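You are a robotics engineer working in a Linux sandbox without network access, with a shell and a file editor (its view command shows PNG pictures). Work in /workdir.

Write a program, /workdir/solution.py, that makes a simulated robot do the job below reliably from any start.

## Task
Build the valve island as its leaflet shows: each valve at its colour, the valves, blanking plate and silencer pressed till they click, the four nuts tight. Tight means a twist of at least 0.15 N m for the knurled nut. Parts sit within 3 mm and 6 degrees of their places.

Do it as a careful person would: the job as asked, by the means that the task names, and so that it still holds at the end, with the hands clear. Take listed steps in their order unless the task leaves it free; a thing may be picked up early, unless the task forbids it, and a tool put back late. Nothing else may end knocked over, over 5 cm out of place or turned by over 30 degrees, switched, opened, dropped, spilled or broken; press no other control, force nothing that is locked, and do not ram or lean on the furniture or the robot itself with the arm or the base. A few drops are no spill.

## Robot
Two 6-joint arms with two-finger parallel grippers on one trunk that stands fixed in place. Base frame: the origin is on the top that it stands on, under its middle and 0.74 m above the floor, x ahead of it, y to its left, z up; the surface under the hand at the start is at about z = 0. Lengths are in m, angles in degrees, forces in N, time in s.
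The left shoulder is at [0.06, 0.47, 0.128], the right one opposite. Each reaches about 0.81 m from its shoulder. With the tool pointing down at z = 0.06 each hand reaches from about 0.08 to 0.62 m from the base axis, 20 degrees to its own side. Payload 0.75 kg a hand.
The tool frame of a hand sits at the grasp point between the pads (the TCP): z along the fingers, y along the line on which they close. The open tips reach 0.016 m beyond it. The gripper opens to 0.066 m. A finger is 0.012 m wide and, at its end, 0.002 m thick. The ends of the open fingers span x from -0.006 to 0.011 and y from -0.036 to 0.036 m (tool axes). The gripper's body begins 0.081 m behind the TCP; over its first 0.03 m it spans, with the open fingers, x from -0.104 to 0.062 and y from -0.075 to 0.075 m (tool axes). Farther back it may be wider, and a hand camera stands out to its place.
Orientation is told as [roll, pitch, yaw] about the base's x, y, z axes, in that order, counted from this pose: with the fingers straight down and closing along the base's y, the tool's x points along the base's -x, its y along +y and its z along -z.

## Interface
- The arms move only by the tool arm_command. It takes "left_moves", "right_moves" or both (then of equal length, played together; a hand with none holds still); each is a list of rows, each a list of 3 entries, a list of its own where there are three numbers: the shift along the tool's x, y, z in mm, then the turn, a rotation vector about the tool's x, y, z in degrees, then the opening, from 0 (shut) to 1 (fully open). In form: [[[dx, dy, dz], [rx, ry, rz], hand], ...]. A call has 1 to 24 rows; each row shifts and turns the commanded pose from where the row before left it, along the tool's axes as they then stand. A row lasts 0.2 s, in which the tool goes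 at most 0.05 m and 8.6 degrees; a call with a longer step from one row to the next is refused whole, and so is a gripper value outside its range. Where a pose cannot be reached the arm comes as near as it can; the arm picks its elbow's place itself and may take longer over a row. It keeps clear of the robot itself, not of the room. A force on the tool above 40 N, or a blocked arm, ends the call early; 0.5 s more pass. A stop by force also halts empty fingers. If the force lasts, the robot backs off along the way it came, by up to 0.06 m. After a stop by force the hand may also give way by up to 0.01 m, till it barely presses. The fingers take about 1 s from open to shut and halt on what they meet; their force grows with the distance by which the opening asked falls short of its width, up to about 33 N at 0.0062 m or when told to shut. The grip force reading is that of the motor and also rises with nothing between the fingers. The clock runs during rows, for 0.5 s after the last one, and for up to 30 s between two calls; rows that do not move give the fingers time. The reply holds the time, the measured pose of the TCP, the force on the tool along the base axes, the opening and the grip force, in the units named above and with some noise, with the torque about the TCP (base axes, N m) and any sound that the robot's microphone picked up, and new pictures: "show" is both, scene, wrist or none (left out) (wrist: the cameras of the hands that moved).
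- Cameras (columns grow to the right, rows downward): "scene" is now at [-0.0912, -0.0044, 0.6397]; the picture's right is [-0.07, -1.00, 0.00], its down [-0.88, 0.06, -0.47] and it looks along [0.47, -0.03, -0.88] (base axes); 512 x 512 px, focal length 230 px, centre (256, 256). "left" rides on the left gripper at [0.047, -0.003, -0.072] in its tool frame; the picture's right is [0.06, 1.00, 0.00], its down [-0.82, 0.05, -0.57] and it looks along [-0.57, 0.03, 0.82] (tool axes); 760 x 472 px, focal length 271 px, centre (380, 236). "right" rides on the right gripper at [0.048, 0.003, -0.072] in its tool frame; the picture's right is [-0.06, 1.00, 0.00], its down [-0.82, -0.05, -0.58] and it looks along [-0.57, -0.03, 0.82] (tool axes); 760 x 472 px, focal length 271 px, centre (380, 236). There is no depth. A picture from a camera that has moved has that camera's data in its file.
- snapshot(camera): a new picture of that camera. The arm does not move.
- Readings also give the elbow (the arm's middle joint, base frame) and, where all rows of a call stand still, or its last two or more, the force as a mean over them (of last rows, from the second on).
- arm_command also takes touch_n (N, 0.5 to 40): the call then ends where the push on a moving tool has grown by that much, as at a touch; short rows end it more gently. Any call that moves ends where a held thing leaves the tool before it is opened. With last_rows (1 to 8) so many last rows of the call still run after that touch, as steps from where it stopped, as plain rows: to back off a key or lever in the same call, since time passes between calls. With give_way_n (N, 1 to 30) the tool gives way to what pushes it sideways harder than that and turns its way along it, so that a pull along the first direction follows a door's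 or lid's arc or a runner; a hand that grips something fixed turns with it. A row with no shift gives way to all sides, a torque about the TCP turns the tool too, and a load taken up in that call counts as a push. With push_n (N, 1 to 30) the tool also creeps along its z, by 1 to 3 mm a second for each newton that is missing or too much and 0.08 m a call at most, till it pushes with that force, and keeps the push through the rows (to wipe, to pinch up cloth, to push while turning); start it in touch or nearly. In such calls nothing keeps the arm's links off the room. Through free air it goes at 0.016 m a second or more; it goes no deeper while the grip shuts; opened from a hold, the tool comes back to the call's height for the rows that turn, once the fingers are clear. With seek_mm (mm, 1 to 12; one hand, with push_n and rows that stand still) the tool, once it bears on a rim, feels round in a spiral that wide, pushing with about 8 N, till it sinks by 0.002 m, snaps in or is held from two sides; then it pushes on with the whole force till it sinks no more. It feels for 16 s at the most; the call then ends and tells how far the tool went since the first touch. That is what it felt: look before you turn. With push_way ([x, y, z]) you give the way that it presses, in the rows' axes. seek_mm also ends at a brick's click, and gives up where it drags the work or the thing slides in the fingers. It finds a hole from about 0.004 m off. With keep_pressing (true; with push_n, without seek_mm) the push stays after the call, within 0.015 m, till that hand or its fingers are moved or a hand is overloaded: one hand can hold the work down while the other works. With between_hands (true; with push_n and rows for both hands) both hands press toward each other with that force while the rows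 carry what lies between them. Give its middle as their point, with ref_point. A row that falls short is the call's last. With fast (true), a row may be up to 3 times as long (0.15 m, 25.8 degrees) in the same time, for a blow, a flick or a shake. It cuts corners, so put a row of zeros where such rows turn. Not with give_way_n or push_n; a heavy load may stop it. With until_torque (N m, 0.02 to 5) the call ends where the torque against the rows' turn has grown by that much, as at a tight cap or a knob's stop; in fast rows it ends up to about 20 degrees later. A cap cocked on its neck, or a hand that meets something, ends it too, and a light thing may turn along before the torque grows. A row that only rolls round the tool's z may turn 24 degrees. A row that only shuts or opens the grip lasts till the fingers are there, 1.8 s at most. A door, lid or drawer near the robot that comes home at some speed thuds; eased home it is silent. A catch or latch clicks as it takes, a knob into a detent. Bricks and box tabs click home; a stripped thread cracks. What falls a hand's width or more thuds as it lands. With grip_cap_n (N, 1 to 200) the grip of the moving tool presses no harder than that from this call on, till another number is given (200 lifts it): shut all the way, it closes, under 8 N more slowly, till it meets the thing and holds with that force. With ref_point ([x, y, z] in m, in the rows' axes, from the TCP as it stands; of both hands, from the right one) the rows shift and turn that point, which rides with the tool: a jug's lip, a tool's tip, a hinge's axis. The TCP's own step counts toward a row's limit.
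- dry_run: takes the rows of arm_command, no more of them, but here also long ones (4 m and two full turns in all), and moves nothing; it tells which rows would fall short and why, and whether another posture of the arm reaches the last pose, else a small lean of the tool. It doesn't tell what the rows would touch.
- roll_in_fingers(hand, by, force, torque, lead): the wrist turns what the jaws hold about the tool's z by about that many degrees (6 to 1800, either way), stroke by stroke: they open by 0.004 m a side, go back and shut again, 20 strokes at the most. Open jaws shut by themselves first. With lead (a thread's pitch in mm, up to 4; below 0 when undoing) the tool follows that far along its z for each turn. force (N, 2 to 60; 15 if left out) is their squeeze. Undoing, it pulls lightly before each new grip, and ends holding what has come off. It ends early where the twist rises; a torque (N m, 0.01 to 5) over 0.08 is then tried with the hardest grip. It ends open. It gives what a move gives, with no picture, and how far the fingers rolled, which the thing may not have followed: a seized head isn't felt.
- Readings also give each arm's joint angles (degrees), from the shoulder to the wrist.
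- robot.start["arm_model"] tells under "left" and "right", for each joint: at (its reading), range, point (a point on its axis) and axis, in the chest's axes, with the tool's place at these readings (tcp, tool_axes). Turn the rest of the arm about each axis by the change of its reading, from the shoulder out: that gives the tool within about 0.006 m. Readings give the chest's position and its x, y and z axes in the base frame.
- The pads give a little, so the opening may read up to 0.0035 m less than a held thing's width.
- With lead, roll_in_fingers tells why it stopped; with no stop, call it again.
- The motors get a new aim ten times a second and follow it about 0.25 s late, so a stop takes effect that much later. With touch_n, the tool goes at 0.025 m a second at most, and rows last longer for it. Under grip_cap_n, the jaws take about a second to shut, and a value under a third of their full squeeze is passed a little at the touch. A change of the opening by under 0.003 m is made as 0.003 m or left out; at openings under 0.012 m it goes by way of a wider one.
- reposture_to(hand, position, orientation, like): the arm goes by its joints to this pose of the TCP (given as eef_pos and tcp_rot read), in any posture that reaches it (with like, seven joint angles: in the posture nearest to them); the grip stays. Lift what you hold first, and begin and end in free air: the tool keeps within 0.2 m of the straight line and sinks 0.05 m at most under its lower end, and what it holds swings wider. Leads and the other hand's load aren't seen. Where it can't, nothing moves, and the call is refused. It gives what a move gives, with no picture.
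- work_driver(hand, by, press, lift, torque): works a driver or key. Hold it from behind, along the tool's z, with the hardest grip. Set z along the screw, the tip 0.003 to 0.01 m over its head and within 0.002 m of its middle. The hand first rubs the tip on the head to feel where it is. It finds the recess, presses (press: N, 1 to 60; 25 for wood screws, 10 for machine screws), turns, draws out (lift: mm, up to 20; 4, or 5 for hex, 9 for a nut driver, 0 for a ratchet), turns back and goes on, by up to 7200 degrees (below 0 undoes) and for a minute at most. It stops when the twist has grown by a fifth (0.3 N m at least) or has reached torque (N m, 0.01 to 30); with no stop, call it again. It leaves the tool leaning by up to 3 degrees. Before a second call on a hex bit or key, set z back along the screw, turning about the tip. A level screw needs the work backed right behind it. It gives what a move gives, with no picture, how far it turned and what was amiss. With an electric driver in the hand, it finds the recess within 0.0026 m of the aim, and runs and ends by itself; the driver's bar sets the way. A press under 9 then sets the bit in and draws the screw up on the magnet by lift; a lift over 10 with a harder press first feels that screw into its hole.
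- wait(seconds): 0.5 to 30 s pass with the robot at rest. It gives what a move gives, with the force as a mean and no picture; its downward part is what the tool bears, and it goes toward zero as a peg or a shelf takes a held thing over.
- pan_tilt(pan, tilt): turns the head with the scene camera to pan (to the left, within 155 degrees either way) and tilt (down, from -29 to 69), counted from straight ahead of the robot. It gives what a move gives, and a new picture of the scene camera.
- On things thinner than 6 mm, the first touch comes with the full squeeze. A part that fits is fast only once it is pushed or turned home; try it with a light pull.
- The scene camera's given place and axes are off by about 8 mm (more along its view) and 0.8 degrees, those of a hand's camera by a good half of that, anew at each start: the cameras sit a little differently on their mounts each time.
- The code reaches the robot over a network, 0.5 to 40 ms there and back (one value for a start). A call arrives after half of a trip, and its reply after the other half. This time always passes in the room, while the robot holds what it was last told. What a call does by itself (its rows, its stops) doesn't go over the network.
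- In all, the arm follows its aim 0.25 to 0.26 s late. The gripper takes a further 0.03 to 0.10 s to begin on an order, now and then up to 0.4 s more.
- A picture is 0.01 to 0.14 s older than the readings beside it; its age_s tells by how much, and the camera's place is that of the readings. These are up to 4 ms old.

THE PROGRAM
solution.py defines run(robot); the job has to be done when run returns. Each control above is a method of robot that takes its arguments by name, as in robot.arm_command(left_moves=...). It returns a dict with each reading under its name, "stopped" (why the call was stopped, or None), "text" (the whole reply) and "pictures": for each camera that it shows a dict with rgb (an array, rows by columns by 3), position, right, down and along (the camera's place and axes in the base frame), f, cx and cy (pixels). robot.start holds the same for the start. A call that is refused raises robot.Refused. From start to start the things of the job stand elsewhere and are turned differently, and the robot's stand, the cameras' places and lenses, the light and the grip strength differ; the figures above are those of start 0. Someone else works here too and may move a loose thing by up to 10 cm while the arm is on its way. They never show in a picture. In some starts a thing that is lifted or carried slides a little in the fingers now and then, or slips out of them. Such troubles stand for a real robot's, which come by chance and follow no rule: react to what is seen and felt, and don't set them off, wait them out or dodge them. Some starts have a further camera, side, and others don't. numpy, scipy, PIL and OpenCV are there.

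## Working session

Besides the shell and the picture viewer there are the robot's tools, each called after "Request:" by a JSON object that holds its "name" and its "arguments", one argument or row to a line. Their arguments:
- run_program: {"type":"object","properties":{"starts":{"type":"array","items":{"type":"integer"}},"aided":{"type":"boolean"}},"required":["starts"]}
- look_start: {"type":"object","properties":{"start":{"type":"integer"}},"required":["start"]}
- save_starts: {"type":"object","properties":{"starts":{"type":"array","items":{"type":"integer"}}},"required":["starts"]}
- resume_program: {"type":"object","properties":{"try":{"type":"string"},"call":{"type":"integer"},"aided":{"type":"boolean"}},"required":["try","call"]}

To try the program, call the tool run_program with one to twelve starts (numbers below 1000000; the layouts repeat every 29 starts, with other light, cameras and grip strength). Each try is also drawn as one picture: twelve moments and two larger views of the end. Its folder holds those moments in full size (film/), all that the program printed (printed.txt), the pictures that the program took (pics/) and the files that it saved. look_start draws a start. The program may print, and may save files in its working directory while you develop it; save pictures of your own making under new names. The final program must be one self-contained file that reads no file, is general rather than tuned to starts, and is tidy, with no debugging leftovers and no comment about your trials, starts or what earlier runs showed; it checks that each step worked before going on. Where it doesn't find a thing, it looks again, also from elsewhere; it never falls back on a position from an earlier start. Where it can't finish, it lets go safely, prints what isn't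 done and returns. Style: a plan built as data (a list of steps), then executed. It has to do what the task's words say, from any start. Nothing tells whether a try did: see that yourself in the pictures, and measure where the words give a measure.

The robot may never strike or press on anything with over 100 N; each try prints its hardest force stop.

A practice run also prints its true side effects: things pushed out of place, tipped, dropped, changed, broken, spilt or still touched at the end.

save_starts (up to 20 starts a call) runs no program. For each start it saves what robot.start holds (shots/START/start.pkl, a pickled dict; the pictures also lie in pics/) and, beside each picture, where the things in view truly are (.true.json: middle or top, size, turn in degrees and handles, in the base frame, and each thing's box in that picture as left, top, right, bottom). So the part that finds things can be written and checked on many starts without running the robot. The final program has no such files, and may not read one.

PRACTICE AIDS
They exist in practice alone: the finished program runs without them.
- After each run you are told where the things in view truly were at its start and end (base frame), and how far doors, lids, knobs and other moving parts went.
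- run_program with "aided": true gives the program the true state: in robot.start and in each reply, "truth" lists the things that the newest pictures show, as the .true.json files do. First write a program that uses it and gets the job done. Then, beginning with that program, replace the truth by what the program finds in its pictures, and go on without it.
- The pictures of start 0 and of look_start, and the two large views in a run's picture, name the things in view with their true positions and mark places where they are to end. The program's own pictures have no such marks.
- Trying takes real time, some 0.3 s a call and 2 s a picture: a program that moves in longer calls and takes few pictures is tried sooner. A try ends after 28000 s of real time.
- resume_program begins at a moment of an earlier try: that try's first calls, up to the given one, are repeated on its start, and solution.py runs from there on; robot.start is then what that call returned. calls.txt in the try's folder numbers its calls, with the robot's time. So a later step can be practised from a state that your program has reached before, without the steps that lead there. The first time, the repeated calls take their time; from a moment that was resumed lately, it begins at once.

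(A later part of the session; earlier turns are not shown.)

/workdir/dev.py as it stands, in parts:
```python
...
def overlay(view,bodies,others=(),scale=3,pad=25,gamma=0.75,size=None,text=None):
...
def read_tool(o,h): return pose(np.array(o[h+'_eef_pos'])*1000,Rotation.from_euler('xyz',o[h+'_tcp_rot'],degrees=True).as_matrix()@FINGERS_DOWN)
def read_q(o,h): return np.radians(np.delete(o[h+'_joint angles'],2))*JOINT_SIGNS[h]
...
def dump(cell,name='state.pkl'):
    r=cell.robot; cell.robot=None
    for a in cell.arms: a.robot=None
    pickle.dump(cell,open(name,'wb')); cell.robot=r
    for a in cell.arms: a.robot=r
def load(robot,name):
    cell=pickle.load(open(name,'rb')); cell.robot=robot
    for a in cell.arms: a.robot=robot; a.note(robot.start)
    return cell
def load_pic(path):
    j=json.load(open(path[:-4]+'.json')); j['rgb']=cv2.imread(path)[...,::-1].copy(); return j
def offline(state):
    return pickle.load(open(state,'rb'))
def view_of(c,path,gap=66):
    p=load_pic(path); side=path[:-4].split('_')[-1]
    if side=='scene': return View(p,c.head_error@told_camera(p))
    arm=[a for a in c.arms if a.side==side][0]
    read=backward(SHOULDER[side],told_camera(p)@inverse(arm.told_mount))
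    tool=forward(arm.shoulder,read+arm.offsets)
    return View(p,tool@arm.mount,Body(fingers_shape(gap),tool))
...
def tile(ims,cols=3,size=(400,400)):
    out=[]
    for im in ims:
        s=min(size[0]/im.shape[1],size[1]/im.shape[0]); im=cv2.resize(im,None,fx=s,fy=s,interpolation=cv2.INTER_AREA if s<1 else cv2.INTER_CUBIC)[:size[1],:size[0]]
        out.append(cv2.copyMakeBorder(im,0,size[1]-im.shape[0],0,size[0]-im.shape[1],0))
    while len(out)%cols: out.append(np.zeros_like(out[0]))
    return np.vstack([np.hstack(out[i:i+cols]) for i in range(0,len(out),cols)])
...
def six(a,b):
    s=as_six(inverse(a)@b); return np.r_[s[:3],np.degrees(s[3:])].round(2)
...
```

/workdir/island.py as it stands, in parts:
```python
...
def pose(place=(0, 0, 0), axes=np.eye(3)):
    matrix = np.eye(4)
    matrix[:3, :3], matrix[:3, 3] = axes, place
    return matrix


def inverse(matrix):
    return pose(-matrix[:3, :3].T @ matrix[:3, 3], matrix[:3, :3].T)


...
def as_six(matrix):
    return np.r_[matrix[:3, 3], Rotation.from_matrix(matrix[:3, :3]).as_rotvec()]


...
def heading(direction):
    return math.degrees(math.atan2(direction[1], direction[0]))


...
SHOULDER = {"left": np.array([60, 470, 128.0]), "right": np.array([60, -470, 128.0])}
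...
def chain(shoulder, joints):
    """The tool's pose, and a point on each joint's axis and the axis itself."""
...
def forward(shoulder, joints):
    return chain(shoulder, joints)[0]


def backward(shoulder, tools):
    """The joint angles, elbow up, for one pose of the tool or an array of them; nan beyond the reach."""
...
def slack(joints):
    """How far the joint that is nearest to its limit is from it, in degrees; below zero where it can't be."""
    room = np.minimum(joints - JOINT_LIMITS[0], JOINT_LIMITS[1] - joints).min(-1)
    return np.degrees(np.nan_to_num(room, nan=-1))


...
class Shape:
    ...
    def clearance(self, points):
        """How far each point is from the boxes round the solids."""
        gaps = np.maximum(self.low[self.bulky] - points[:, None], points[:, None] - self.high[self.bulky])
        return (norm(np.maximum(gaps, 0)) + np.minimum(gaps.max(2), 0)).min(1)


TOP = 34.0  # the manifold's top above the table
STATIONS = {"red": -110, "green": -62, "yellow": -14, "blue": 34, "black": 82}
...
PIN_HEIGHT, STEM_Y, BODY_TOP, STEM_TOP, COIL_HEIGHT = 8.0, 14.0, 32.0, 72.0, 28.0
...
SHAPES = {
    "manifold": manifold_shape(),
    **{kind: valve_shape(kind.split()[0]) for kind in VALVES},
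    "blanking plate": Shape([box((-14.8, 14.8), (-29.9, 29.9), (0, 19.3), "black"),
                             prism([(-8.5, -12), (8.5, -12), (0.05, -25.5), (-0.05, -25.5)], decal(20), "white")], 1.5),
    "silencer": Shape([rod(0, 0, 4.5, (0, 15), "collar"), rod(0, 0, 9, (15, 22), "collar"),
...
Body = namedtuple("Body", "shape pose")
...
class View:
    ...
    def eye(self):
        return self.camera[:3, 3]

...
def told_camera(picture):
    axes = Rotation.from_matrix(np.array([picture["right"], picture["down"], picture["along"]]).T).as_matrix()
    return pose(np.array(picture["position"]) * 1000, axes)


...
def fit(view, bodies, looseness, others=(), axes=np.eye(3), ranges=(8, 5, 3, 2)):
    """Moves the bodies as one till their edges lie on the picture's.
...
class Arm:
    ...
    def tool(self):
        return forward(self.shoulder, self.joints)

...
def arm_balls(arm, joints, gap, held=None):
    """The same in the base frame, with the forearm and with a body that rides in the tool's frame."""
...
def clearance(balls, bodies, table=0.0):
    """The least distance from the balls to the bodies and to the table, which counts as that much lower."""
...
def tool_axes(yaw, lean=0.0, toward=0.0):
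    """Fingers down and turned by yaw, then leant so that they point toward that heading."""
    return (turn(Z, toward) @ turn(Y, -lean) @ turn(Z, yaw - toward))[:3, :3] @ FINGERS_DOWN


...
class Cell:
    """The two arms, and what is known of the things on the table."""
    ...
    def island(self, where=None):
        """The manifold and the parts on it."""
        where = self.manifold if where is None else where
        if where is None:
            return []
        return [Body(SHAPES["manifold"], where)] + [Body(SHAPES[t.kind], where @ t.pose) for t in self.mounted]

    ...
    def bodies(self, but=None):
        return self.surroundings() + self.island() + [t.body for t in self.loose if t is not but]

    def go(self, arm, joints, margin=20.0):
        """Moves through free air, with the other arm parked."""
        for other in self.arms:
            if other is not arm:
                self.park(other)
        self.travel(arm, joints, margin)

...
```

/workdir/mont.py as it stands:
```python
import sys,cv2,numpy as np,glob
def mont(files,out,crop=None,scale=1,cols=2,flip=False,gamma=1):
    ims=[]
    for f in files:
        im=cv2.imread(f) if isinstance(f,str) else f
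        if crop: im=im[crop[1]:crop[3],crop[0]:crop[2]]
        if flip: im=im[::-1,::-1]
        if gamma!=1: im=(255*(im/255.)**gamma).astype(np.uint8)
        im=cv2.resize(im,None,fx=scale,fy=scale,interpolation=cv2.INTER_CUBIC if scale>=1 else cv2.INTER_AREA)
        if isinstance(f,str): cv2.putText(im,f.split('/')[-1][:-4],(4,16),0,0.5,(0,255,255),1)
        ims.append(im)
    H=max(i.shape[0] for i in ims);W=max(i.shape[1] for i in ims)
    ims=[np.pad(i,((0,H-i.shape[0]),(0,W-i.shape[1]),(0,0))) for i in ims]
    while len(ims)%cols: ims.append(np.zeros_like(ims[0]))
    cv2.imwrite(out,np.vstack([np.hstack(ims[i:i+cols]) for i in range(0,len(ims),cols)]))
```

Request:
{"name": "run_program", "arguments": {
  "starts": [2,13,23],
  "aided": true
}}

```text
start 2: the program ran to its end; ended at 167 s after 157 calls; force stops 0; side effects: none; picture: runs/023_start2/film.png
truly, at the start (base frame, m): valve manifold middle [0.284, -0.087, 0.025], turned 63.0 degrees; solenoid coil middle [0.094, -0.213, 0.014], turned -74.0 degrees; solenoid coil middle [0.248, -0.452, 0.014], turned -136.0 degrees; solenoid coil middle [0.204, -0.319, 0.014], turned 88.0 degrees; solenoid coil middle [0.273, -0.304, 0.014], turned -27.0 degrees; red valve middle [0.177, 0.233, 0.036], turned -85.0 degrees; green valve middle [0.243, 0.116, 0.036], turned -110.0 degrees; knurled nut middle [0.413, 0.119, 0.007], turned -1.0 degrees; yellow valve middle [0.233, 0.374, 0.015], turned 118.0 degrees; knurled nut middle [0.449, 0.209, 0.007], turned -164.0 degrees; blue valve middle [0.325, 0.15, 0.036], turned -98.0 degrees; knurled nut middle [0.417, 0.285, 0.007], turned 36.0 degrees; silencer middle [0.485, -0.399, 0.009], turned -31.0 degrees; blanking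 plate middle [0.352, -0.298, 0.01], turned -69.0 degrees; valve island leaflet middle [0.635, -0.136, 0.133], turned -88.0 degrees; silencer holder middle [0.38, -0.405, 0.009], turned -90.0 degrees
truly, at the end (base frame, m): valve manifold middle [0.284, -0.087, 0.025], turned 63.0 degrees; solenoid coil middle [0.094, -0.213, 0.014], turned -74.0 degrees; solenoid coil middle [0.248, -0.452, 0.014], turned -136.0 degrees; solenoid coil middle [0.204, -0.319, 0.014], turned 88.0 degrees; solenoid coil middle [0.273, -0.304, 0.014], turned -27.0 degrees; red valve middle [0.177, 0.233, 0.036], turned -85.0 degrees; knurled nut middle [0.48, 0.084, 0.007], turned 142.0 degrees; green valve middle [0.243, 0.116, 0.036], turned -110.0 degrees; knurled nut middle [0.413, 0.119, 0.007], turned -1.0 degrees; yellow valve middle [0.233, 0.374, 0.015], turned 118.0 degrees; knurled nut middle [0.449, 0.209, 0.007], turned -164.0 degrees; blue valve middle [0.325, 0.15, 0.036], turned -98.0 degrees; knurled nut middle [0.417, 0.285, 0.007], turned 36.0 degrees; silencer middle [0.485, -0.399, 0.009], turned -31.0 degrees; blanking plate middle [0.352, -0.298, 0.01], turned -69.0 degrees; valve island leaflet middle [0.635, -0.136, 0.133], turned -88.0 degrees

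start 13: the program ran to its end; ended at 161 s after 157 calls; force stops 0; side effects: none; picture: runs/023_start13/film.png
truly, at the start (base frame, m): valve manifold middle [0.341, -0.094, 0.025], turned -89.0 degrees; solenoid coil middle [0.478, -0.203, 0.014], turned 64.0 degrees; solenoid coil middle [0.32, -0.586, 0.014], turned -166.0 degrees; solenoid coil middle [0.188, -0.253, 0.014], turned 148.0 degrees; solenoid coil middle [0.399, -0.291, 0.014], turned 87.0 degrees; red valve middle [0.114, 0.225, 0.015], turned -78.0 degrees; knurled nut middle [0.464, -0.032, 0.007], turned -132.0 degrees; green valve middle [0.228, 0.04, 0.015], turned -103.0 degrees; knurled nut middle [0.354, 0.252, 0.007], turned -74.0 degrees; yellow valve middle [0.276, 0.341, 0.015], turned 119.0 degrees; knurled nut middle [0.334, 0.141, 0.007], turned 104.0 degrees; blue valve middle [0.269, 0.144, 0.036], turned -103.0 degrees; knurled nut middle [0.511, 0.309, 0.007], turned -137.0 degrees; silencer middle [0.466, -0.479, 0.009], turned 57.0 degrees; blanking plate middle [0.501, -0.401, 0.01], turned 71.0 degrees; valve island leaflet middle [0.636, -0.131, 0.133], turned -84.0 degrees
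truly, at the end (base frame, m): valve manifold middle [0.341, -0.094, 0.025], turned -89.0 degrees; solenoid coil middle [0.478, -0.203, 0.014], turned 64.0 degrees; solenoid coil middle [0.32, -0.586, 0.014], turned -166.0 degrees; solenoid coil middle [0.188, -0.253, 0.014], turned 148.0 degrees; solenoid coil middle [0.399, -0.291, 0.014], turned 87.0 degrees; red valve middle [0.114, 0.225, 0.015], turned -78.0 degrees; knurled nut middle [0.464, -0.032, 0.007], turned -132.0 degrees; green valve middle [0.228, 0.04, 0.015], turned -103.0 degrees; knurled nut middle [0.354, 0.252, 0.007], turned -74.0 degrees; yellow valve middle [0.276, 0.341, 0.015], turned 119.0 degrees; knurled nut middle [0.334, 0.141, 0.007], turned 104.0 degrees; blue valve middle [0.269, 0.144, 0.036], turned -103.0 degrees; knurled nut middle [0.511, 0.309, 0.007], turned -137.0 degrees; silencer middle [0.466, -0.479, 0.009], turned 57.0 degrees; blanking plate middle [0.501, -0.401, 0.01], turned 71.0 degrees; valve island leaflet middle [0.636, -0.131, 0.133], turned -84.0 degrees

start 23: the program ran to its end; ended at 160 s after 157 calls; force stops 0; side effects: none; picture: runs/023_start23/film.png
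truly, at the start (base frame, m): valve manifold middle [0.204, -0.091, 0.025], turned -103.0 degrees; solenoid coil middle [0.393, -0.16, 0.014], turned 45.0 degrees; solenoid coil middle [0.29, -0.352, 0.014], turned -27.0 degrees; solenoid coil middle [0.333, -0.277, 0.014], turned 70.0 degrees; solenoid coil middle [0.054, -0.176, 0.014], turned 89.0 degrees; red valve middle [0.295, 0.29, 0.036], turned -83.0 degrees; knurled nut middle [0.344, 0.137, 0.007], turned -50.0 degrees; green valve middle [0.338, 0.044, 0.036], turned -105.0 degrees; knurled nut middle [0.377, 0.194, 0.007], turned 81.0 degrees; yellow valve middle [0.087, 0.231, 0.015], turned 129.0 degrees; knurled nut middle [0.497, 0.267, 0.007], turned 114.0 degrees; blue valve middle [0.197, 0.258, 0.015], turned -166.0 degrees; knurled nut middle [0.296, 0.403, 0.007], turned 147.0 degrees; silencer middle [0.417, -0.486, 0.009], turned 167.0 degrees; blanking plate middle [0.462, -0.318, 0.01], turned -22.0 degrees; valve island leaflet middle [0.627, -0.026, 0.133], turned -87.0 degrees
truly, at the end (base frame, m): valve manifold middle [0.204, -0.091, 0.025], turned -103.0 degrees; solenoid coil middle [0.393, -0.16, 0.014], turned 45.0 degrees; solenoid coil middle [0.29, -0.352, 0.014], turned -27.0 degrees; solenoid coil middle [0.333, -0.277, 0.014], turned 70.0 degrees; solenoid coil middle [0.054, -0.176, 0.014], turned 89.0 degrees; red valve middle [0.295, 0.29, 0.036], turned -83.0 degrees; knurled nut middle [0.344, 0.137, 0.007], turned -50.0 degrees; green valve middle [0.338, 0.044, 0.036], turned -105.0 degrees; knurled nut middle [0.377, 0.194, 0.007], turned 81.0 degrees; yellow valve middle [0.087, 0.231, 0.015], turned 129.0 degrees; knurled nut middle [0.497, 0.267, 0.007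], turned 114.0 degrees; blue valve middle [0.197, 0.258, 0.015], turned -166.0 degrees; knurled nut middle [0.296, 0.403, 0.007], turned 147.0 degrees; silencer middle [0.417, -0.486, 0.009], turned 167.0 degrees; blanking plate middle [0.462, -0.318, 0.01], turned -22.0 degrees; valve island leaflet middle [0.627, -0.026, 0.133], turned -87.0 degrees
```

```bash
cd /workdir && cat runs/023*/out.txt; cat > t29.py <<'EOF'
from dev import *
for f in sorted(glob.glob('runs/023*/d.pkl')):
    data=pickle.load(open(f,'rb')); print(f, np.diff([d[7] for d in data])[:9])
    for side in ('left','right'):
      D=[d for d in data if d[0]==side]
      r0,aim,read=[np.degrees([d[i] for d in D]) for i in (3,4,5)]
      reach=np.array([[ (chain(0*Z,d[5])[1][3]*[1,1,0]).__pow__(2).sum()**.5/100-4] for d in D])
      s=''
      for j in range(6):
        for sg in (1,-1):
            m=(read-r0)[:,j]*sg>0.3; lag=(aim-read)[m,j]
            A=np.c_[np.ones(m.sum()),reach[m]] if j==1 else np.ones((m.sum(),1))
            co=np.linalg.lstsq(A,lag,rcond=None)[0]; s+=f"j{j+1}{'+-'[sg<0]} {co.round(2)}±{(lag-A@co).std():.2f} "
      print(side,s)
EOF
python3 t29.py
```

```text
runs/023_start13/d.pkl [0.8 0.8 0.8 0.7 0.8 0.7 0.8 0.7 0.7]
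left j1+ [0.07]±0.13 j1- [0.01]±0.11 j2+ [-0.16 -0.09]±0.13 j2- [-1.62 -0.43]±0.20 j3+ [-0.08]±0.29 j3- [-0.88]±0.19 j4+ [0.1]±0.18 j4- [-0.22]±0.18 j5+ [0.2]±0.22 j5- [-0.15]±0.24 j6+ [0.08]±0.20 j6- [-0.12]±0.20 
right j1+ [0.11]±0.10 j1- [-0.15]±0.09 j2+ [-0.15 -0.13]±0.13 j2- [-1.56 -0.48]±0.11 j3+ [0.11]±0.12 j3- [-0.92]±0.18 j4+ [0.19]±0.12 j4- [-0.16]±0.11 j5+ [0.2]±0.18 j5- [-0.15]±0.19 j6+ [0.15]±0.10 j6- [-0.13]±0.12 
runs/023_start2/d.pkl [0.9 0.8 0.8 0.8 0.7 0.9 0.7 0.8 0.7]
left j1+ [0.11]±0.12 j1- [-0.07]±0.11 j2+ [-0.19 -0.12]±0.13 j2- [-1.58 -0.42]±0.12 j3+ [-0.11]±0.17 j3- [-0.82]±0.18 j4+ [0.16]±0.18 j4- [-0.21]±0.19 j5+ [0.17]±0.24 j5- [-0.28]±0.20 j6+ [0.06]±0.20 j6- [-0.1]±0.18 
right j1+ [0.15]±0.10 j1- [-0.1]±0.09 j2+ [-0.14 -0.14]±0.12 j2- [-1.58 -0.45]±0.15 j3+ [-0.02]±0.19 j3- [-0.78]±0.12 j4+ [0.17]±0.13 j4- [-0.26]±0.10 j5+ [0.22]±0.20 j5- [-0.1]±0.19 j6+ [0.21]±0.10 j6- [-0.18]±0.14 
runs/023_start23/d.pkl [0.8 0.7 0.8 0.7 0.8 0.7 0.8 0.7 0.7]
left j1+ [0.08]±0.11 j1- [-0.04]±0.14 j2+ [-0.13 -0.13]±0.11 j2- [-1.65 -0.44]±0.11 j3+ [-0.17]±0.24 j3- [-0.78]±0.25 j4+ [0.22]±0.20 j4- [-0.24]±0.16 j5+ [0.13]±0.21 j5- [-0.19]±0.23 j6+ [0.07]±0.19 j6- [-0.12]±0.22 
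right j1+ [0.09]±0.11 j1- [-0.11]±0.07 j2+ [-0.19 -0.15]±0.13 j2- [-1.53 -0.49]±0.11 j3+ [0.03]±0.18 j3- [-0.81]±0.14 j4+ [0.26]±0.12 j4- [-0.18]±0.15 j5+ [0.14]±0.17 j5- [-0.07]±0.14 j6+ [0.15]±0.13 j6- [-0.22]±0.16 cat: 'runs/023*/out.txt': No such file or directory
```

```bash
cd /workdir && cat > t29.py <<'EOF'
from dev import *
D=[pickle.load(open(f,'rb')) for f in sorted(glob.glob('runs/023*/d.pkl'))]
for i in list(range(10,24))+list(range(80,88)):
    d=D[0][i]; print(d[0][0],d[1],d[2],np.sign(np.degrees(d[5]-d[3]).round(0)).astype(int),*[np.degrees(x[i][4]-x[i][5]).round(2) for x in D])
EOF
python3 t29.py
```

```text
l 1 0 [-1  0  1  0 -1 -1] [-0.05 -2.17  0.17  0.06 -0.4  -0.38] [-0.13 -2.06  0.06  0.16 -0.41 -0.3 ] [ 0.03 -1.96 -0.19 -0.12 -0.17  0.12]
l 1 1 [ 1  0  1 -1  1  0] [-0.05 -1.88 -0.36 -0.2   0.49  0.07] [ 0.12 -1.81 -0.27 -0.64  0.34  0.14] [ 0.08 -1.92 -0.25 -0.55  0.2   0.04]
l 1 2 [0 1 0 0 0 0] [-0.04 -0.07 -0.41 -0.04  0.13 -0.01] [ 0.14 -0.17 -0.33 -0.22  0.18  0.13] [ 0.14 -0.24 -0.22 -0.2  -0.02  0.02]
l 1 3 [ 0 -1  0  0  0  0] [-0.06 -2.11 -0.41 -0.2  -0.14  0.03] [ 0.1  -2.14 -0.26 -0.19 -0.12  0.03] [ 0.05 -2.06 -0.47  0.1  -0.11 -0.25]
l 1 4 [0 1 0 0 0 1] [-0.01 -0.2  -0.4  -0.25  0.05  0.08] [ 0.12 -0.25 -0.42 -0.24 -0.08  0.17] [ 0.1  -0.21 -0.38 -0.19 -0.08  0.25]
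l 1 5 [ 0 -1  0  1 -1 -1] [-0.04 -2.07 -0.38  0.22 -0.2  -0.14] [ 0.1  -2.07 -0.37 -0.01 -0.5  -0.34] [ 0.06 -1.88 -0.56  0.08 -0.02 -0.27]
l 1 6 [0 0 0 0 1 1] [-0.06 -1.98 -0.41 -0.1   0.03  0.07] [ 0.03 -1.93 -0.37 -0.02  0.29  0.18] [ 0.09 -1.88 -0.45 -0.21 -0.08  0.16]
l 1 7 [0 0 0 0 0 0] [ 0.25 -1.97 -0.15 -0.42 -0.11  0.12] [ 0.31 -1.76 -0.46 -0.49  0.18  0.39] [ 0.16 -2.05 -0.03 -0.19 -0.11  0.08]
l 1 8 [0 0 0 0 0 0] [ 0.19 -1.38 -0.14 -0.34 -0.18 -0.18] [ 0.23 -1.17 -0.37 -0.37 -0.04  0.16] [ 0.16 -1.43 -0.32 -0.31 -0.   -0.08]
l 1 9 [0 0 0 0 0 0] [-0.17 -1.18 -0.35  0.05  0.07  0.  ] [-0.19 -0.95 -0.27  0.11 -0.18  0.03] [-0.21 -1.15 -0.33  0.05 -0.08  0.35]
l 2 0 [ 1 -1  0  1  1 -1] [ 0.24 -1.01 -1.05  0.02  0.23 -0.11] [ 0.09 -1.09 -0.92  0.2   0.07 -0.18] [ 0.09 -1.05 -1.02  0.35  0.37 -0.1 ]
l 2 1 [-1  1  1 -1  0  1] [ 0.1  -0.14  0.08 -0.44 -0.12  0.47] [-0.26 -0.03 -0.05  0.07 -0.04 -0.14] [-0.07 -0.03 -0.07 -0.21 -0.13  0.08]
l 2 2 [0 0 0 0 0 0] [ 0.11 -0.16 -0.08 -0.37 -0.07  0.33] [-0.34 -0.09 -0.13  0.27 -0.02 -0.24] [-0.09 -0.08 -0.13  0.   -0.13 -0.07]
l 2 3 [ 0 -1 -1  1 -1  0] [ 0.05 -1.11 -0.96 -0.06 -0.37 -0.09] [-0.18 -1.27 -0.75  0.17 -0.6  -0.09] [-0.05 -1.06 -0.96  0.31 -0.31 -0.15]
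r 1 0 [-1  1  1  1 -1 -1] [-0.37 -0.08  0.12  0.34 -0.21 -0.26] [-0.26  0.03 -0.1   0.18  0.03 -0.17] [-0.16  0.01 -0.02  0.15 -0.01 -0.44]
r 1 1 [ 1  0  0 -1  1  0] [ 0.04 -0.18 -0.07 -0.1   0.36 -0.18] [ 0.26 -0.19 -0.17 -0.48  0.3  -0.05] [ 0.14 -0.17 -0.06 -0.15  0.42 -0.17]
r 1 2 [ 0 -1  0  0 -1  1] [ 0.03 -1.14 -0.1   0.02 -0.16  0.28] [ 0.2  -1.24 -0.21 -0.22 -0.34  0.17] [ 0.03 -1.12 -0.17 -0.04 -0.03  0.26]
r 1 3 [ 0  0 -1  0  1 -1] [ 0.01 -1.17 -0.79 -0.09  0.26 -0.13] [ 0.11 -1.21 -0.83 -0.18  0.41 -0.24] [ 0.05 -0.97 -0.95  0.02  0.31 -0.26]
r 1 4 [ 0  1  1  0 -1  1] [-0.03 -0.15  0.2  -0.05 -0.34  0.13] [ 0.04 -0.1   0.07 -0.07 -0.28  0.08] [ 0.06 -0.06  0.09  0.04 -0.04  0.23]
r 1 5 [-1 -1  0  1  1  0] [-0.22 -1.17 -0.03  0.12  0.33  0.05] [-0.2  -1.31 -0.    0.24  0.28  0.05] [-0.09 -1.14 -0.13  0.05  0.35  0.06]
r 1 6 [1 1 0 0 0 0] [ 0.04 -0.04 -0.08  0.02  0.22 -0.13] [ 0.32 -0.15 -0.13 -0.08  0.29 -0.01] [ 0.23 -0.12 -0.07  0.03  0.15 -0.08]
r 1 7 [0 0 0 0 0 0] [-0.21 -0.03 -0.15  0.05  0.15  0.1 ] [ 0.01 -0.01 -0.24 -0.04  0.27  0.2 ] [-0.09 -0.04 -0.17  0.06  0.19  0.11]
```

View /workdir/runs/019_start23/m.png

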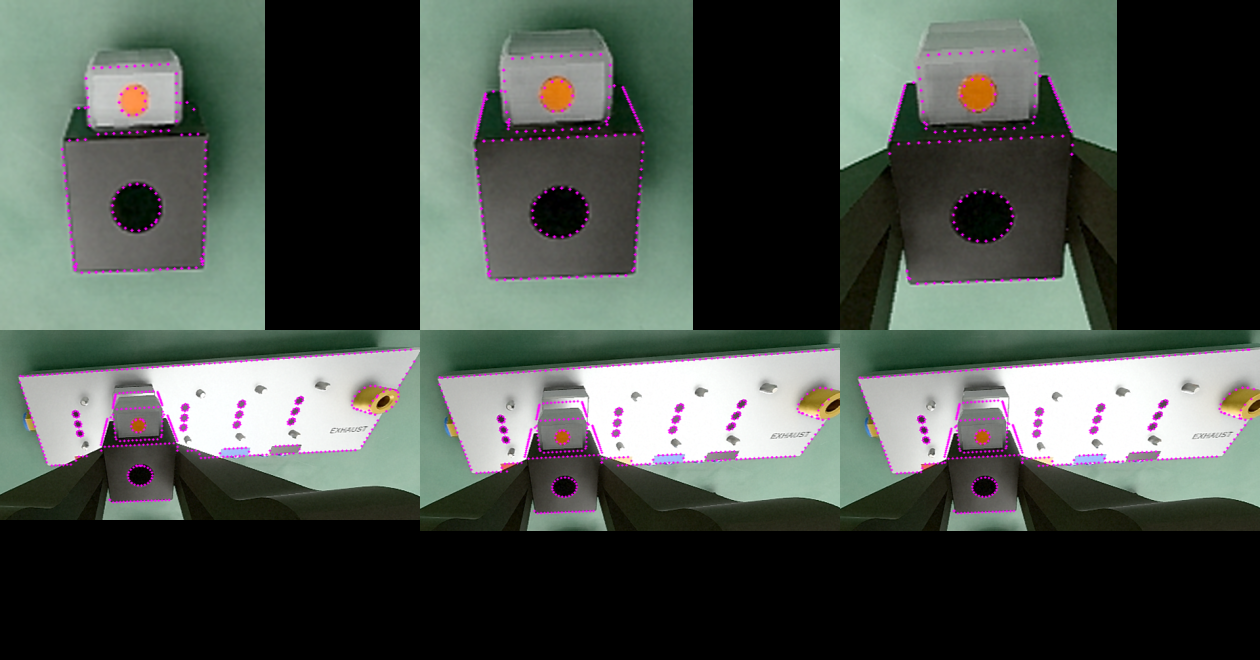

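```bash
cd /workdir && ls runs/019_start23/pics/*.png | tail -7; cat > t30.py <<'EOF'
from dev import *
I.log=print
c=offline('runs/019_start23/state.pkl'); arm=c.arms[1]
seat=pose([STATIONS['green'],STEM_Y,TOP+BODY_TOP+45])
fs=sorted(glob.glob('runs/019_start23/pics/*right.png'))[-3:]
ims=[]
for f in fs:
    v=view_of(c,f,27); tool=v.hiding[0].pose; v.hiding.append(Body(SHAPES['coil'],tool@c.held.pose))
    for loose in ([3,3,3,1,1,1],[3,3,3,.3,.3,1]):
        g=fit(v,c.island(),loose,ranges=(10,7,5,3,2))
        print(round(g.quality,2),g.count,six(c.manifold@seat,g.pose@seat),'tool',six(c.manifold@seat,tool)[:3], np.degrees(backward(arm.shoulder,tool)))
    ims.append(overlay(v,c.island(g.pose),size=(1200,400)))
cv2.imwrite('v/a.png',tile(ims[:2],1,(1200,520)))
EOF
python3 t30.py
```

```text
runs/019_start23/pics/108_left.png
runs/019_start23/pics/115_right.png
runs/019_start23/pics/117_right.png
runs/019_start23/pics/122_right.png
runs/019_start23/pics/127_right.png
runs/019_start23/pics/131_right.png
runs/019_start23/pics/133_right.png
0.85 275 [-4.63 -2.76 -0.79  0.95 -0.36  0.5 ] tool [-3.81 -5.11 32.33] [ 69.22  24.28  72.17  -1.05  83.6  -97.86]
0.84 271 [-4.46 -1.77 -0.78  0.2  -0.28  0.51] tool [-3.81 -5.11 32.33] [ 69.22  24.28  72.17  -1.05  83.6  -97.86]
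0.82 305 [-4.83 -2.36 -1.    0.97 -0.5   0.56] tool [-9.17 -7.97 20.62] [ 68.23  26.24  71.29   2.36  83.34 -99.34]
0.76 281 [-4.62 -1.25 -1.06  0.18 -0.38  0.58] tool [-9.17 -7.97 20.62] [ 68.23  26.24  71.29   2.36  83.34 -99.34]
0.81 299 [-4.72 -2.34 -0.62  0.85 -0.47  0.52] tool [-9.18 -8.1  20.45] [ 68.23  26.1   71.55   2.4   83.03 -99.22]
0.75 277 [-4.45 -1.4  -0.63  0.18 -0.34  0.52] tool [-9.18 -8.1  20.45] [ 68.23  26.1   71.55   2.4   83.03 -99.22]
```

View /workdir/v/a.png

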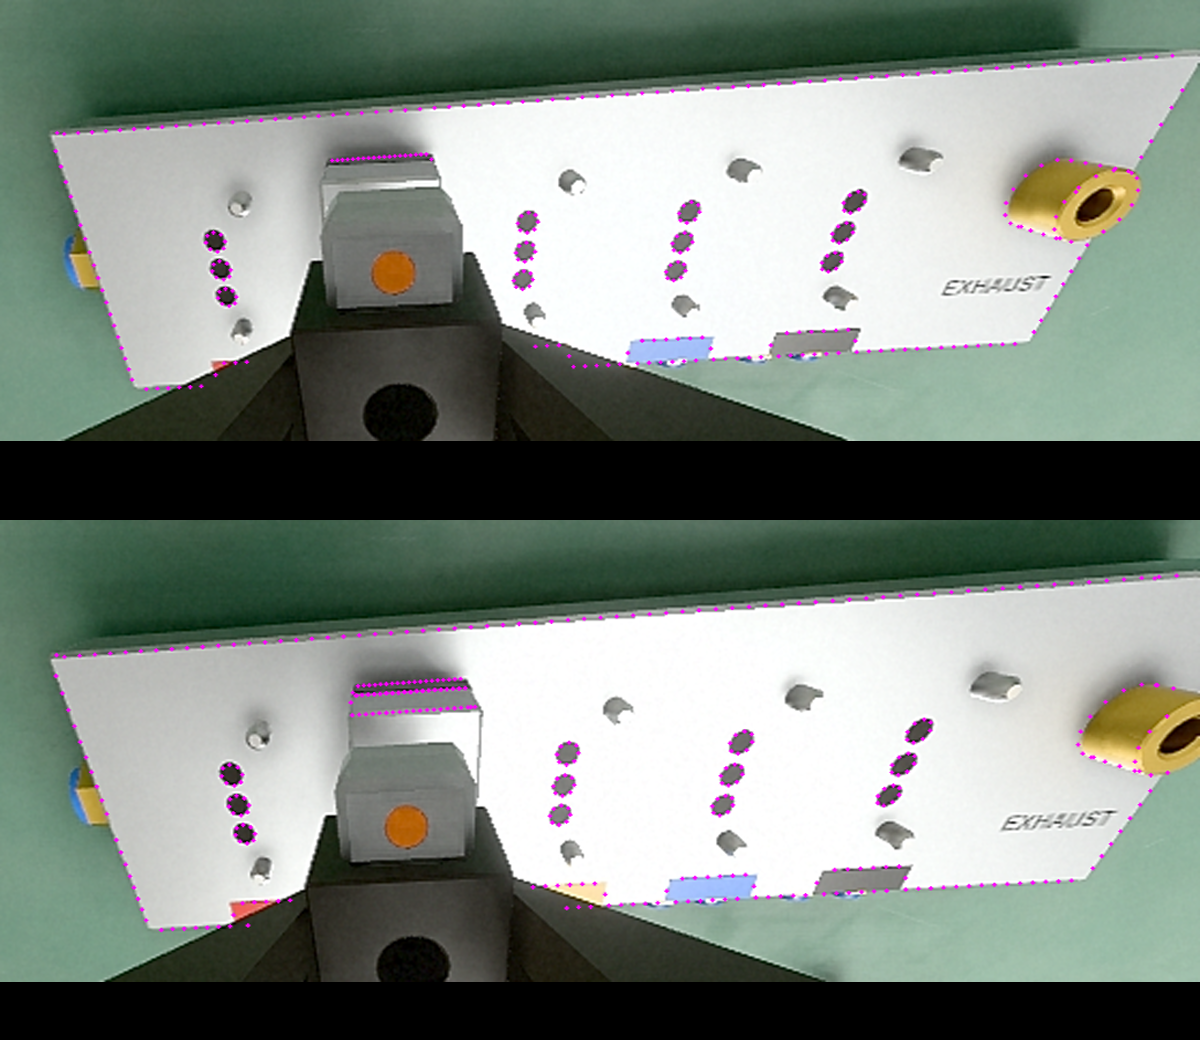

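```bash
cd /workdir && cat >> t30.py <<'EOF'
print(six(c.manifold@seat,arm.tool), tool[:3,3], arm.tool[:3,3], c.held.pose[:3,3])
print(np.degrees(arm.read), np.degrees(arm.aim-arm.read))
EOF
python3 t30.py | tail -2; sed -n 96,106p runs/019_start23/calls.txt
```

```text
[ -6.12  -5.82  20.4  125.24 126.07  -2.44] [231.34 -23.92 131.45] [232.86 -27.42 131.4 ] [ 7.72  1.42 22.01]
[ 69.76  26.01  72.3   -4.1   84.02 -99.74] [-0.06  0.48 -0.11 -0.06  0.43 -0.12]
96 200.9 s arm_command
97 206.2 s arm_command
98 207.7 s arm_command
99 207.7 s snapshot
100 209.4 s arm_command
101 210.7 s arm_command
102 212.2 s arm_command
103 212.2 s snapshot
104 213.7 s arm_command
105 213.7 s snapshot
```

```bash
cd /workdir && cat > t31.py <<'EOF'
from dev import *
c=offline('runs/019_start23/state.pkl')
for a in c.arms: print(a.told_mount[:3,3], a.mount[:3,3])
for s in (23,2,13):
    o=pickle.load(open(f'shots/{s}/start.pkl','rb'))
    for h in ('left','right'):
        print(s,h,(inverse(read_tool(o,h))@told_camera(o['pictures'][h]))[:3,3],o['pictures'][h].get('age_s'), six(read_tool(o,h),forward(SHOULDER[h],read_q(o,h))))
print(open('runs/019_start23/pics/133_right.json').read())
arm=c.arms[1]; T=forward(SHOULDER['right'],arm.read)
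print((inverse(T)@told_camera(load_pic('runs/019_start23/pics/133_right.png')))[:3,3])
EOF
python3 t31.py
```

```text
[ 47.71  -2.64 -71.21] [ 51.1   -5.41 -73.21]
[ 48.6    4.37 -72.43] [ 50.03   0.6  -72.69]
23 left [ 47.71  -2.64 -71.21] 0.042 [ 0.1   0.49 -0.15  0.04  0.03  0.02]
23 right [ 48.6    4.37 -72.43] 0.045 [ 0.3   0.2   0.47 -0.    0.03 -0.16]
2 left [ 47.67  -2.74 -71.55] 0.02 [0.13 0.28 0.14 0.01 0.06 0.01]
2 right [ 48.46   3.57 -72.36] 0.038 [-0.2   0.03 -0.08 -0.1   0.   -0.03]
13 left [ 47.41  -2.7  -71.42] 0.118 [-0.08  0.09  0.58 -0.03  0.15  0.02]
13 right [ 47.04   4.15 -72.28] 0.115 [ 0.17  0.38  0.48 -0.06  0.08 -0.11]
{"position": [0.2785, -0.0351, 0.2046], "right": [-0.2338, -0.9712, 0.0463], "down": [-0.826, 0.2235, 0.5174], "along": [-0.5129, 0.0828, -0.8545], "f": 270.8, "cx": 380.0, "cy": 236.0, "age_s": 0.034}
[ 46.09   1.47 -73.07]
```

```bash
cd /workdir && cat > solution.py <<'EOF'
import sys; sys.path.insert(0,'/workdir')
from dev import *
def run(robot):
    c=Cell(robot); rng=np.random.default_rng(0); data=[]
    for arm in c.arms:
        s=1 if arm.side=='left' else -1
        for k in range(12):
            while True:
                T=pose([rng.uniform(150,400),s*rng.uniform(-100,380),rng.uniform(150,190)],tool_axes(rng.uniform(-180,180),rng.uniform(0,30),rng.uniform(0,360)))
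                q=arm.reach(T)
                if q is not None and slack(q)>5 and clearance(arm_balls(arm,q,66),c.bodies())>50: break
            c.go(arm,q); r=robot.wait(seconds=0.5)
            p=robot.snapshot(camera=arm.side)['pictures'][arm.side]
            data.append((arm.side,read_tool(r,arm.side),read_q(r,arm.side),told_camera(p)))
    pickle.dump(data,open('d.pkl','wb'))
EOF
```

```text
(no output)
```

Request:
{"name": "run_program", "arguments": {
  "starts": [23],
  "aided": true
}}

```text
start 23: the program ran to its end; ended at 166 s after 84 calls; force stops 0; side effects: none; picture: runs/024_start23/film.png
truly, at the start (base frame, m): valve manifold middle [0.204, -0.091, 0.025], turned -103.0 degrees; solenoid coil middle [0.393, -0.16, 0.014], turned 45.0 degrees; solenoid coil middle [0.29, -0.352, 0.014], turned -27.0 degrees; solenoid coil middle [0.333, -0.277, 0.014], turned 70.0 degrees; solenoid coil middle [0.054, -0.176, 0.014], turned 89.0 degrees; red valve middle [0.295, 0.29, 0.036], turned -83.0 degrees; knurled nut middle [0.344, 0.137, 0.007], turned -50.0 degrees; green valve middle [0.338, 0.044, 0.036], turned -105.0 degrees; knurled nut middle [0.377, 0.194, 0.007], turned 81.0 degrees; yellow valve middle [0.087, 0.231, 0.015], turned 129.0 degrees; knurled nut middle [0.497, 0.267, 0.007], turned 114.0 degrees; blue valve middle [0.197, 0.258, 0.015], turned -166.0 degrees; knurled nut middle [0.296, 0.403, 0.007], turned 147.0 degrees; silencer middle [0.417, -0.486, 0.009], turned 167.0 degrees; blanking plate middle [0.462, -0.318, 0.01], turned -22.0 degrees; valve island leaflet middle [0.627, -0.026, 0.133], turned -87.0 degrees
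truly, at the end (base frame, m): valve manifold middle [0.204, -0.091, 0.025], turned -103.0 degrees; solenoid coil middle [0.393, -0.16, 0.014], turned 45.0 degrees; solenoid coil middle [0.29, -0.352, 0.014], turned -27.0 degrees; solenoid coil middle [0.333, -0.277, 0.014], turned 70.0 degrees; solenoid coil middle [0.054, -0.176, 0.014], turned 89.0 degrees; red valve middle [0.295, 0.29, 0.036], turned -83.0 degrees; knurled nut middle [0.344, 0.137, 0.007], turned -50.0 degrees; green valve middle [0.338, 0.044, 0.036], turned -105.0 degrees; knurled nut middle [0.377, 0.194, 0.007], turned 81.0 degrees; yellow valve middle [0.087, 0.231, 0.015], turned 129.0 degrees; knurled nut middle [0.497, 0.267, 0.007], turned 114.0 degrees; blue valve middle [0.197, 0.258, 0.015], turned -166.0 degrees; knurled nut middle [0.296, 0.403, 0.007], turned 147.0 degrees; silencer middle [0.417, -0.486, 0.009], turned 167.0 degrees; blanking plate middle [0.462, -0.318, 0.01], turned -22.0 degrees; silencer holder middle [0.38, -0.405, 0.009], turned -90.0 degrees
```

```bash
cd /workdir && cat > t31.py <<'EOF'
from dev import *
D=pickle.load(open(glob.glob('runs/024*/d.pkl')[0],'rb'))
for side in ('left','right'):
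    d=[x for x in D if x[0]==side]
    for _,T,q,C in d: print(side[0],(inverse(T)@C)[:3,3],np.degrees(as_six(inverse(T)@C)[3:]),'eef-fk',T[:3,3]-forward(SHOULDER[side],q)[:3,3], round(heading(T[:3,0])))
    A=np.vstack([np.c_[T[:3,:3],np.eye(3)] for _,T,q,C in d]); b=np.concatenate([C[:3,3]-T[:3,3] for _,T,q,C in d])
    co=np.linalg.lstsq(A,b,rcond=None)[0]; print(co,(b-A@co).std())
EOF
python3 t31.py
```

```text
l [ 47.21  -2.86 -71.01] [-27.92 -26.47  83.69] eef-fk [ 0.08  0.52 -0.13] 9
l [ 47.31  -3.06 -71.12] [-27.89 -26.48  83.65] eef-fk [-0.05 -0.05  0.05] -26
l [ 47.65  -2.98 -70.99] [-27.9  -26.37  83.64] eef-fk [-0.08 -0.17  0.38] 44
l [ 47.63  -2.84 -71.04] [-27.94 -26.46  83.64] eef-fk [-0.4  -0.02  0.24] -9
l [ 47.6   -2.92 -71.16] [-28.15 -26.66  83.53] eef-fk [0.21 0.1  0.07] -101
l [ 47.43  -2.98 -70.77] [-28.24 -26.25  83.64] eef-fk [ 0.02 -0.43  0.85] 130
l [ 47.52  -2.76 -71.01] [-27.88 -26.51  83.59] eef-fk [ 0.1  -0.08  0.14] -39
l [ 47.33  -3.17 -71.23] [-28.08 -26.34  83.7 ] eef-fk [-0.03 -0.03  0.37] 88
l [ 47.31  -2.66 -71.32] [-28.25 -26.6   83.62] eef-fk [-0.21 -0.05  0.01] -151
l [ 47.65  -2.86 -71.26] [-28.3  -26.34  83.69] eef-fk [-0.15 -0.18  0.08] 152
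l [ 47.31  -2.63 -71.19] [-27.86 -26.53  83.61] eef-fk [ 0.19 -0.13  0.6 ] -24
l [ 47.53  -2.71 -71.42] [-27.91 -26.55  83.65] eef-fk [-0.3  -0.09 -0.01] -53
[ 47.49  -2.85 -71.46  -0.07  -0.01  -0.36] 0.13494784306593327
r [ 48.33   4.37 -72.71] [-27.08 -28.59  90.22] eef-fk [0.26 0.1  0.43] -165
r [ 46.92   1.29 -72.72] [-26.61 -28.51  90.28] eef-fk [-0.05  0.03  0.4 ] 11
r [ 47.58   1.23 -72.75] [-26.62 -28.43  90.21] eef-fk [-0.36  0.09  0.11] 24
r [ 47.86   4.36 -72.46] [-27.05 -28.54  90.2 ] eef-fk [0.27 0.08 0.01] -157
r [ 46.1    3.   -72.88] [-26.76 -28.68  90.21] eef-fk [-0.38  0.28  0.08] -64
r [ 46.93   4.62 -72.72] [-26.98 -28.73  90.17] eef-fk [ 0.18 -0.06  0.27] -125
r [ 49.15   2.34 -72.61] [-26.95 -28.36  90.33] eef-fk [0.18 0.02 0.83] 111
r [ 46.62   1.25 -72.42] [-26.7  -28.56  90.22] eef-fk [-0.6   0.05 -0.15] -3
r [ 46.53   2.27 -73.26] [-26.7  -28.6   90.23] eef-fk [-0.41 -0.1  -0.29] -13
r [ 46.62   4.46 -72.22] [-26.95 -28.74  90.15] eef-fk [-0.17  0.54  0.52] -119
r [ 48.03   4.73 -72.34] [-27.11 -28.62  90.19] eef-fk [-0.09  0.14 -0.04] -152
r [ 47.03   1.12 -72.87] [-26.74 -28.47  90.25] eef-fk [-0.07  0.14  0.6 ] 25
[ 47.6    2.82 -71.91  -1.05   1.42   0.61] 0.12418628280154241
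```

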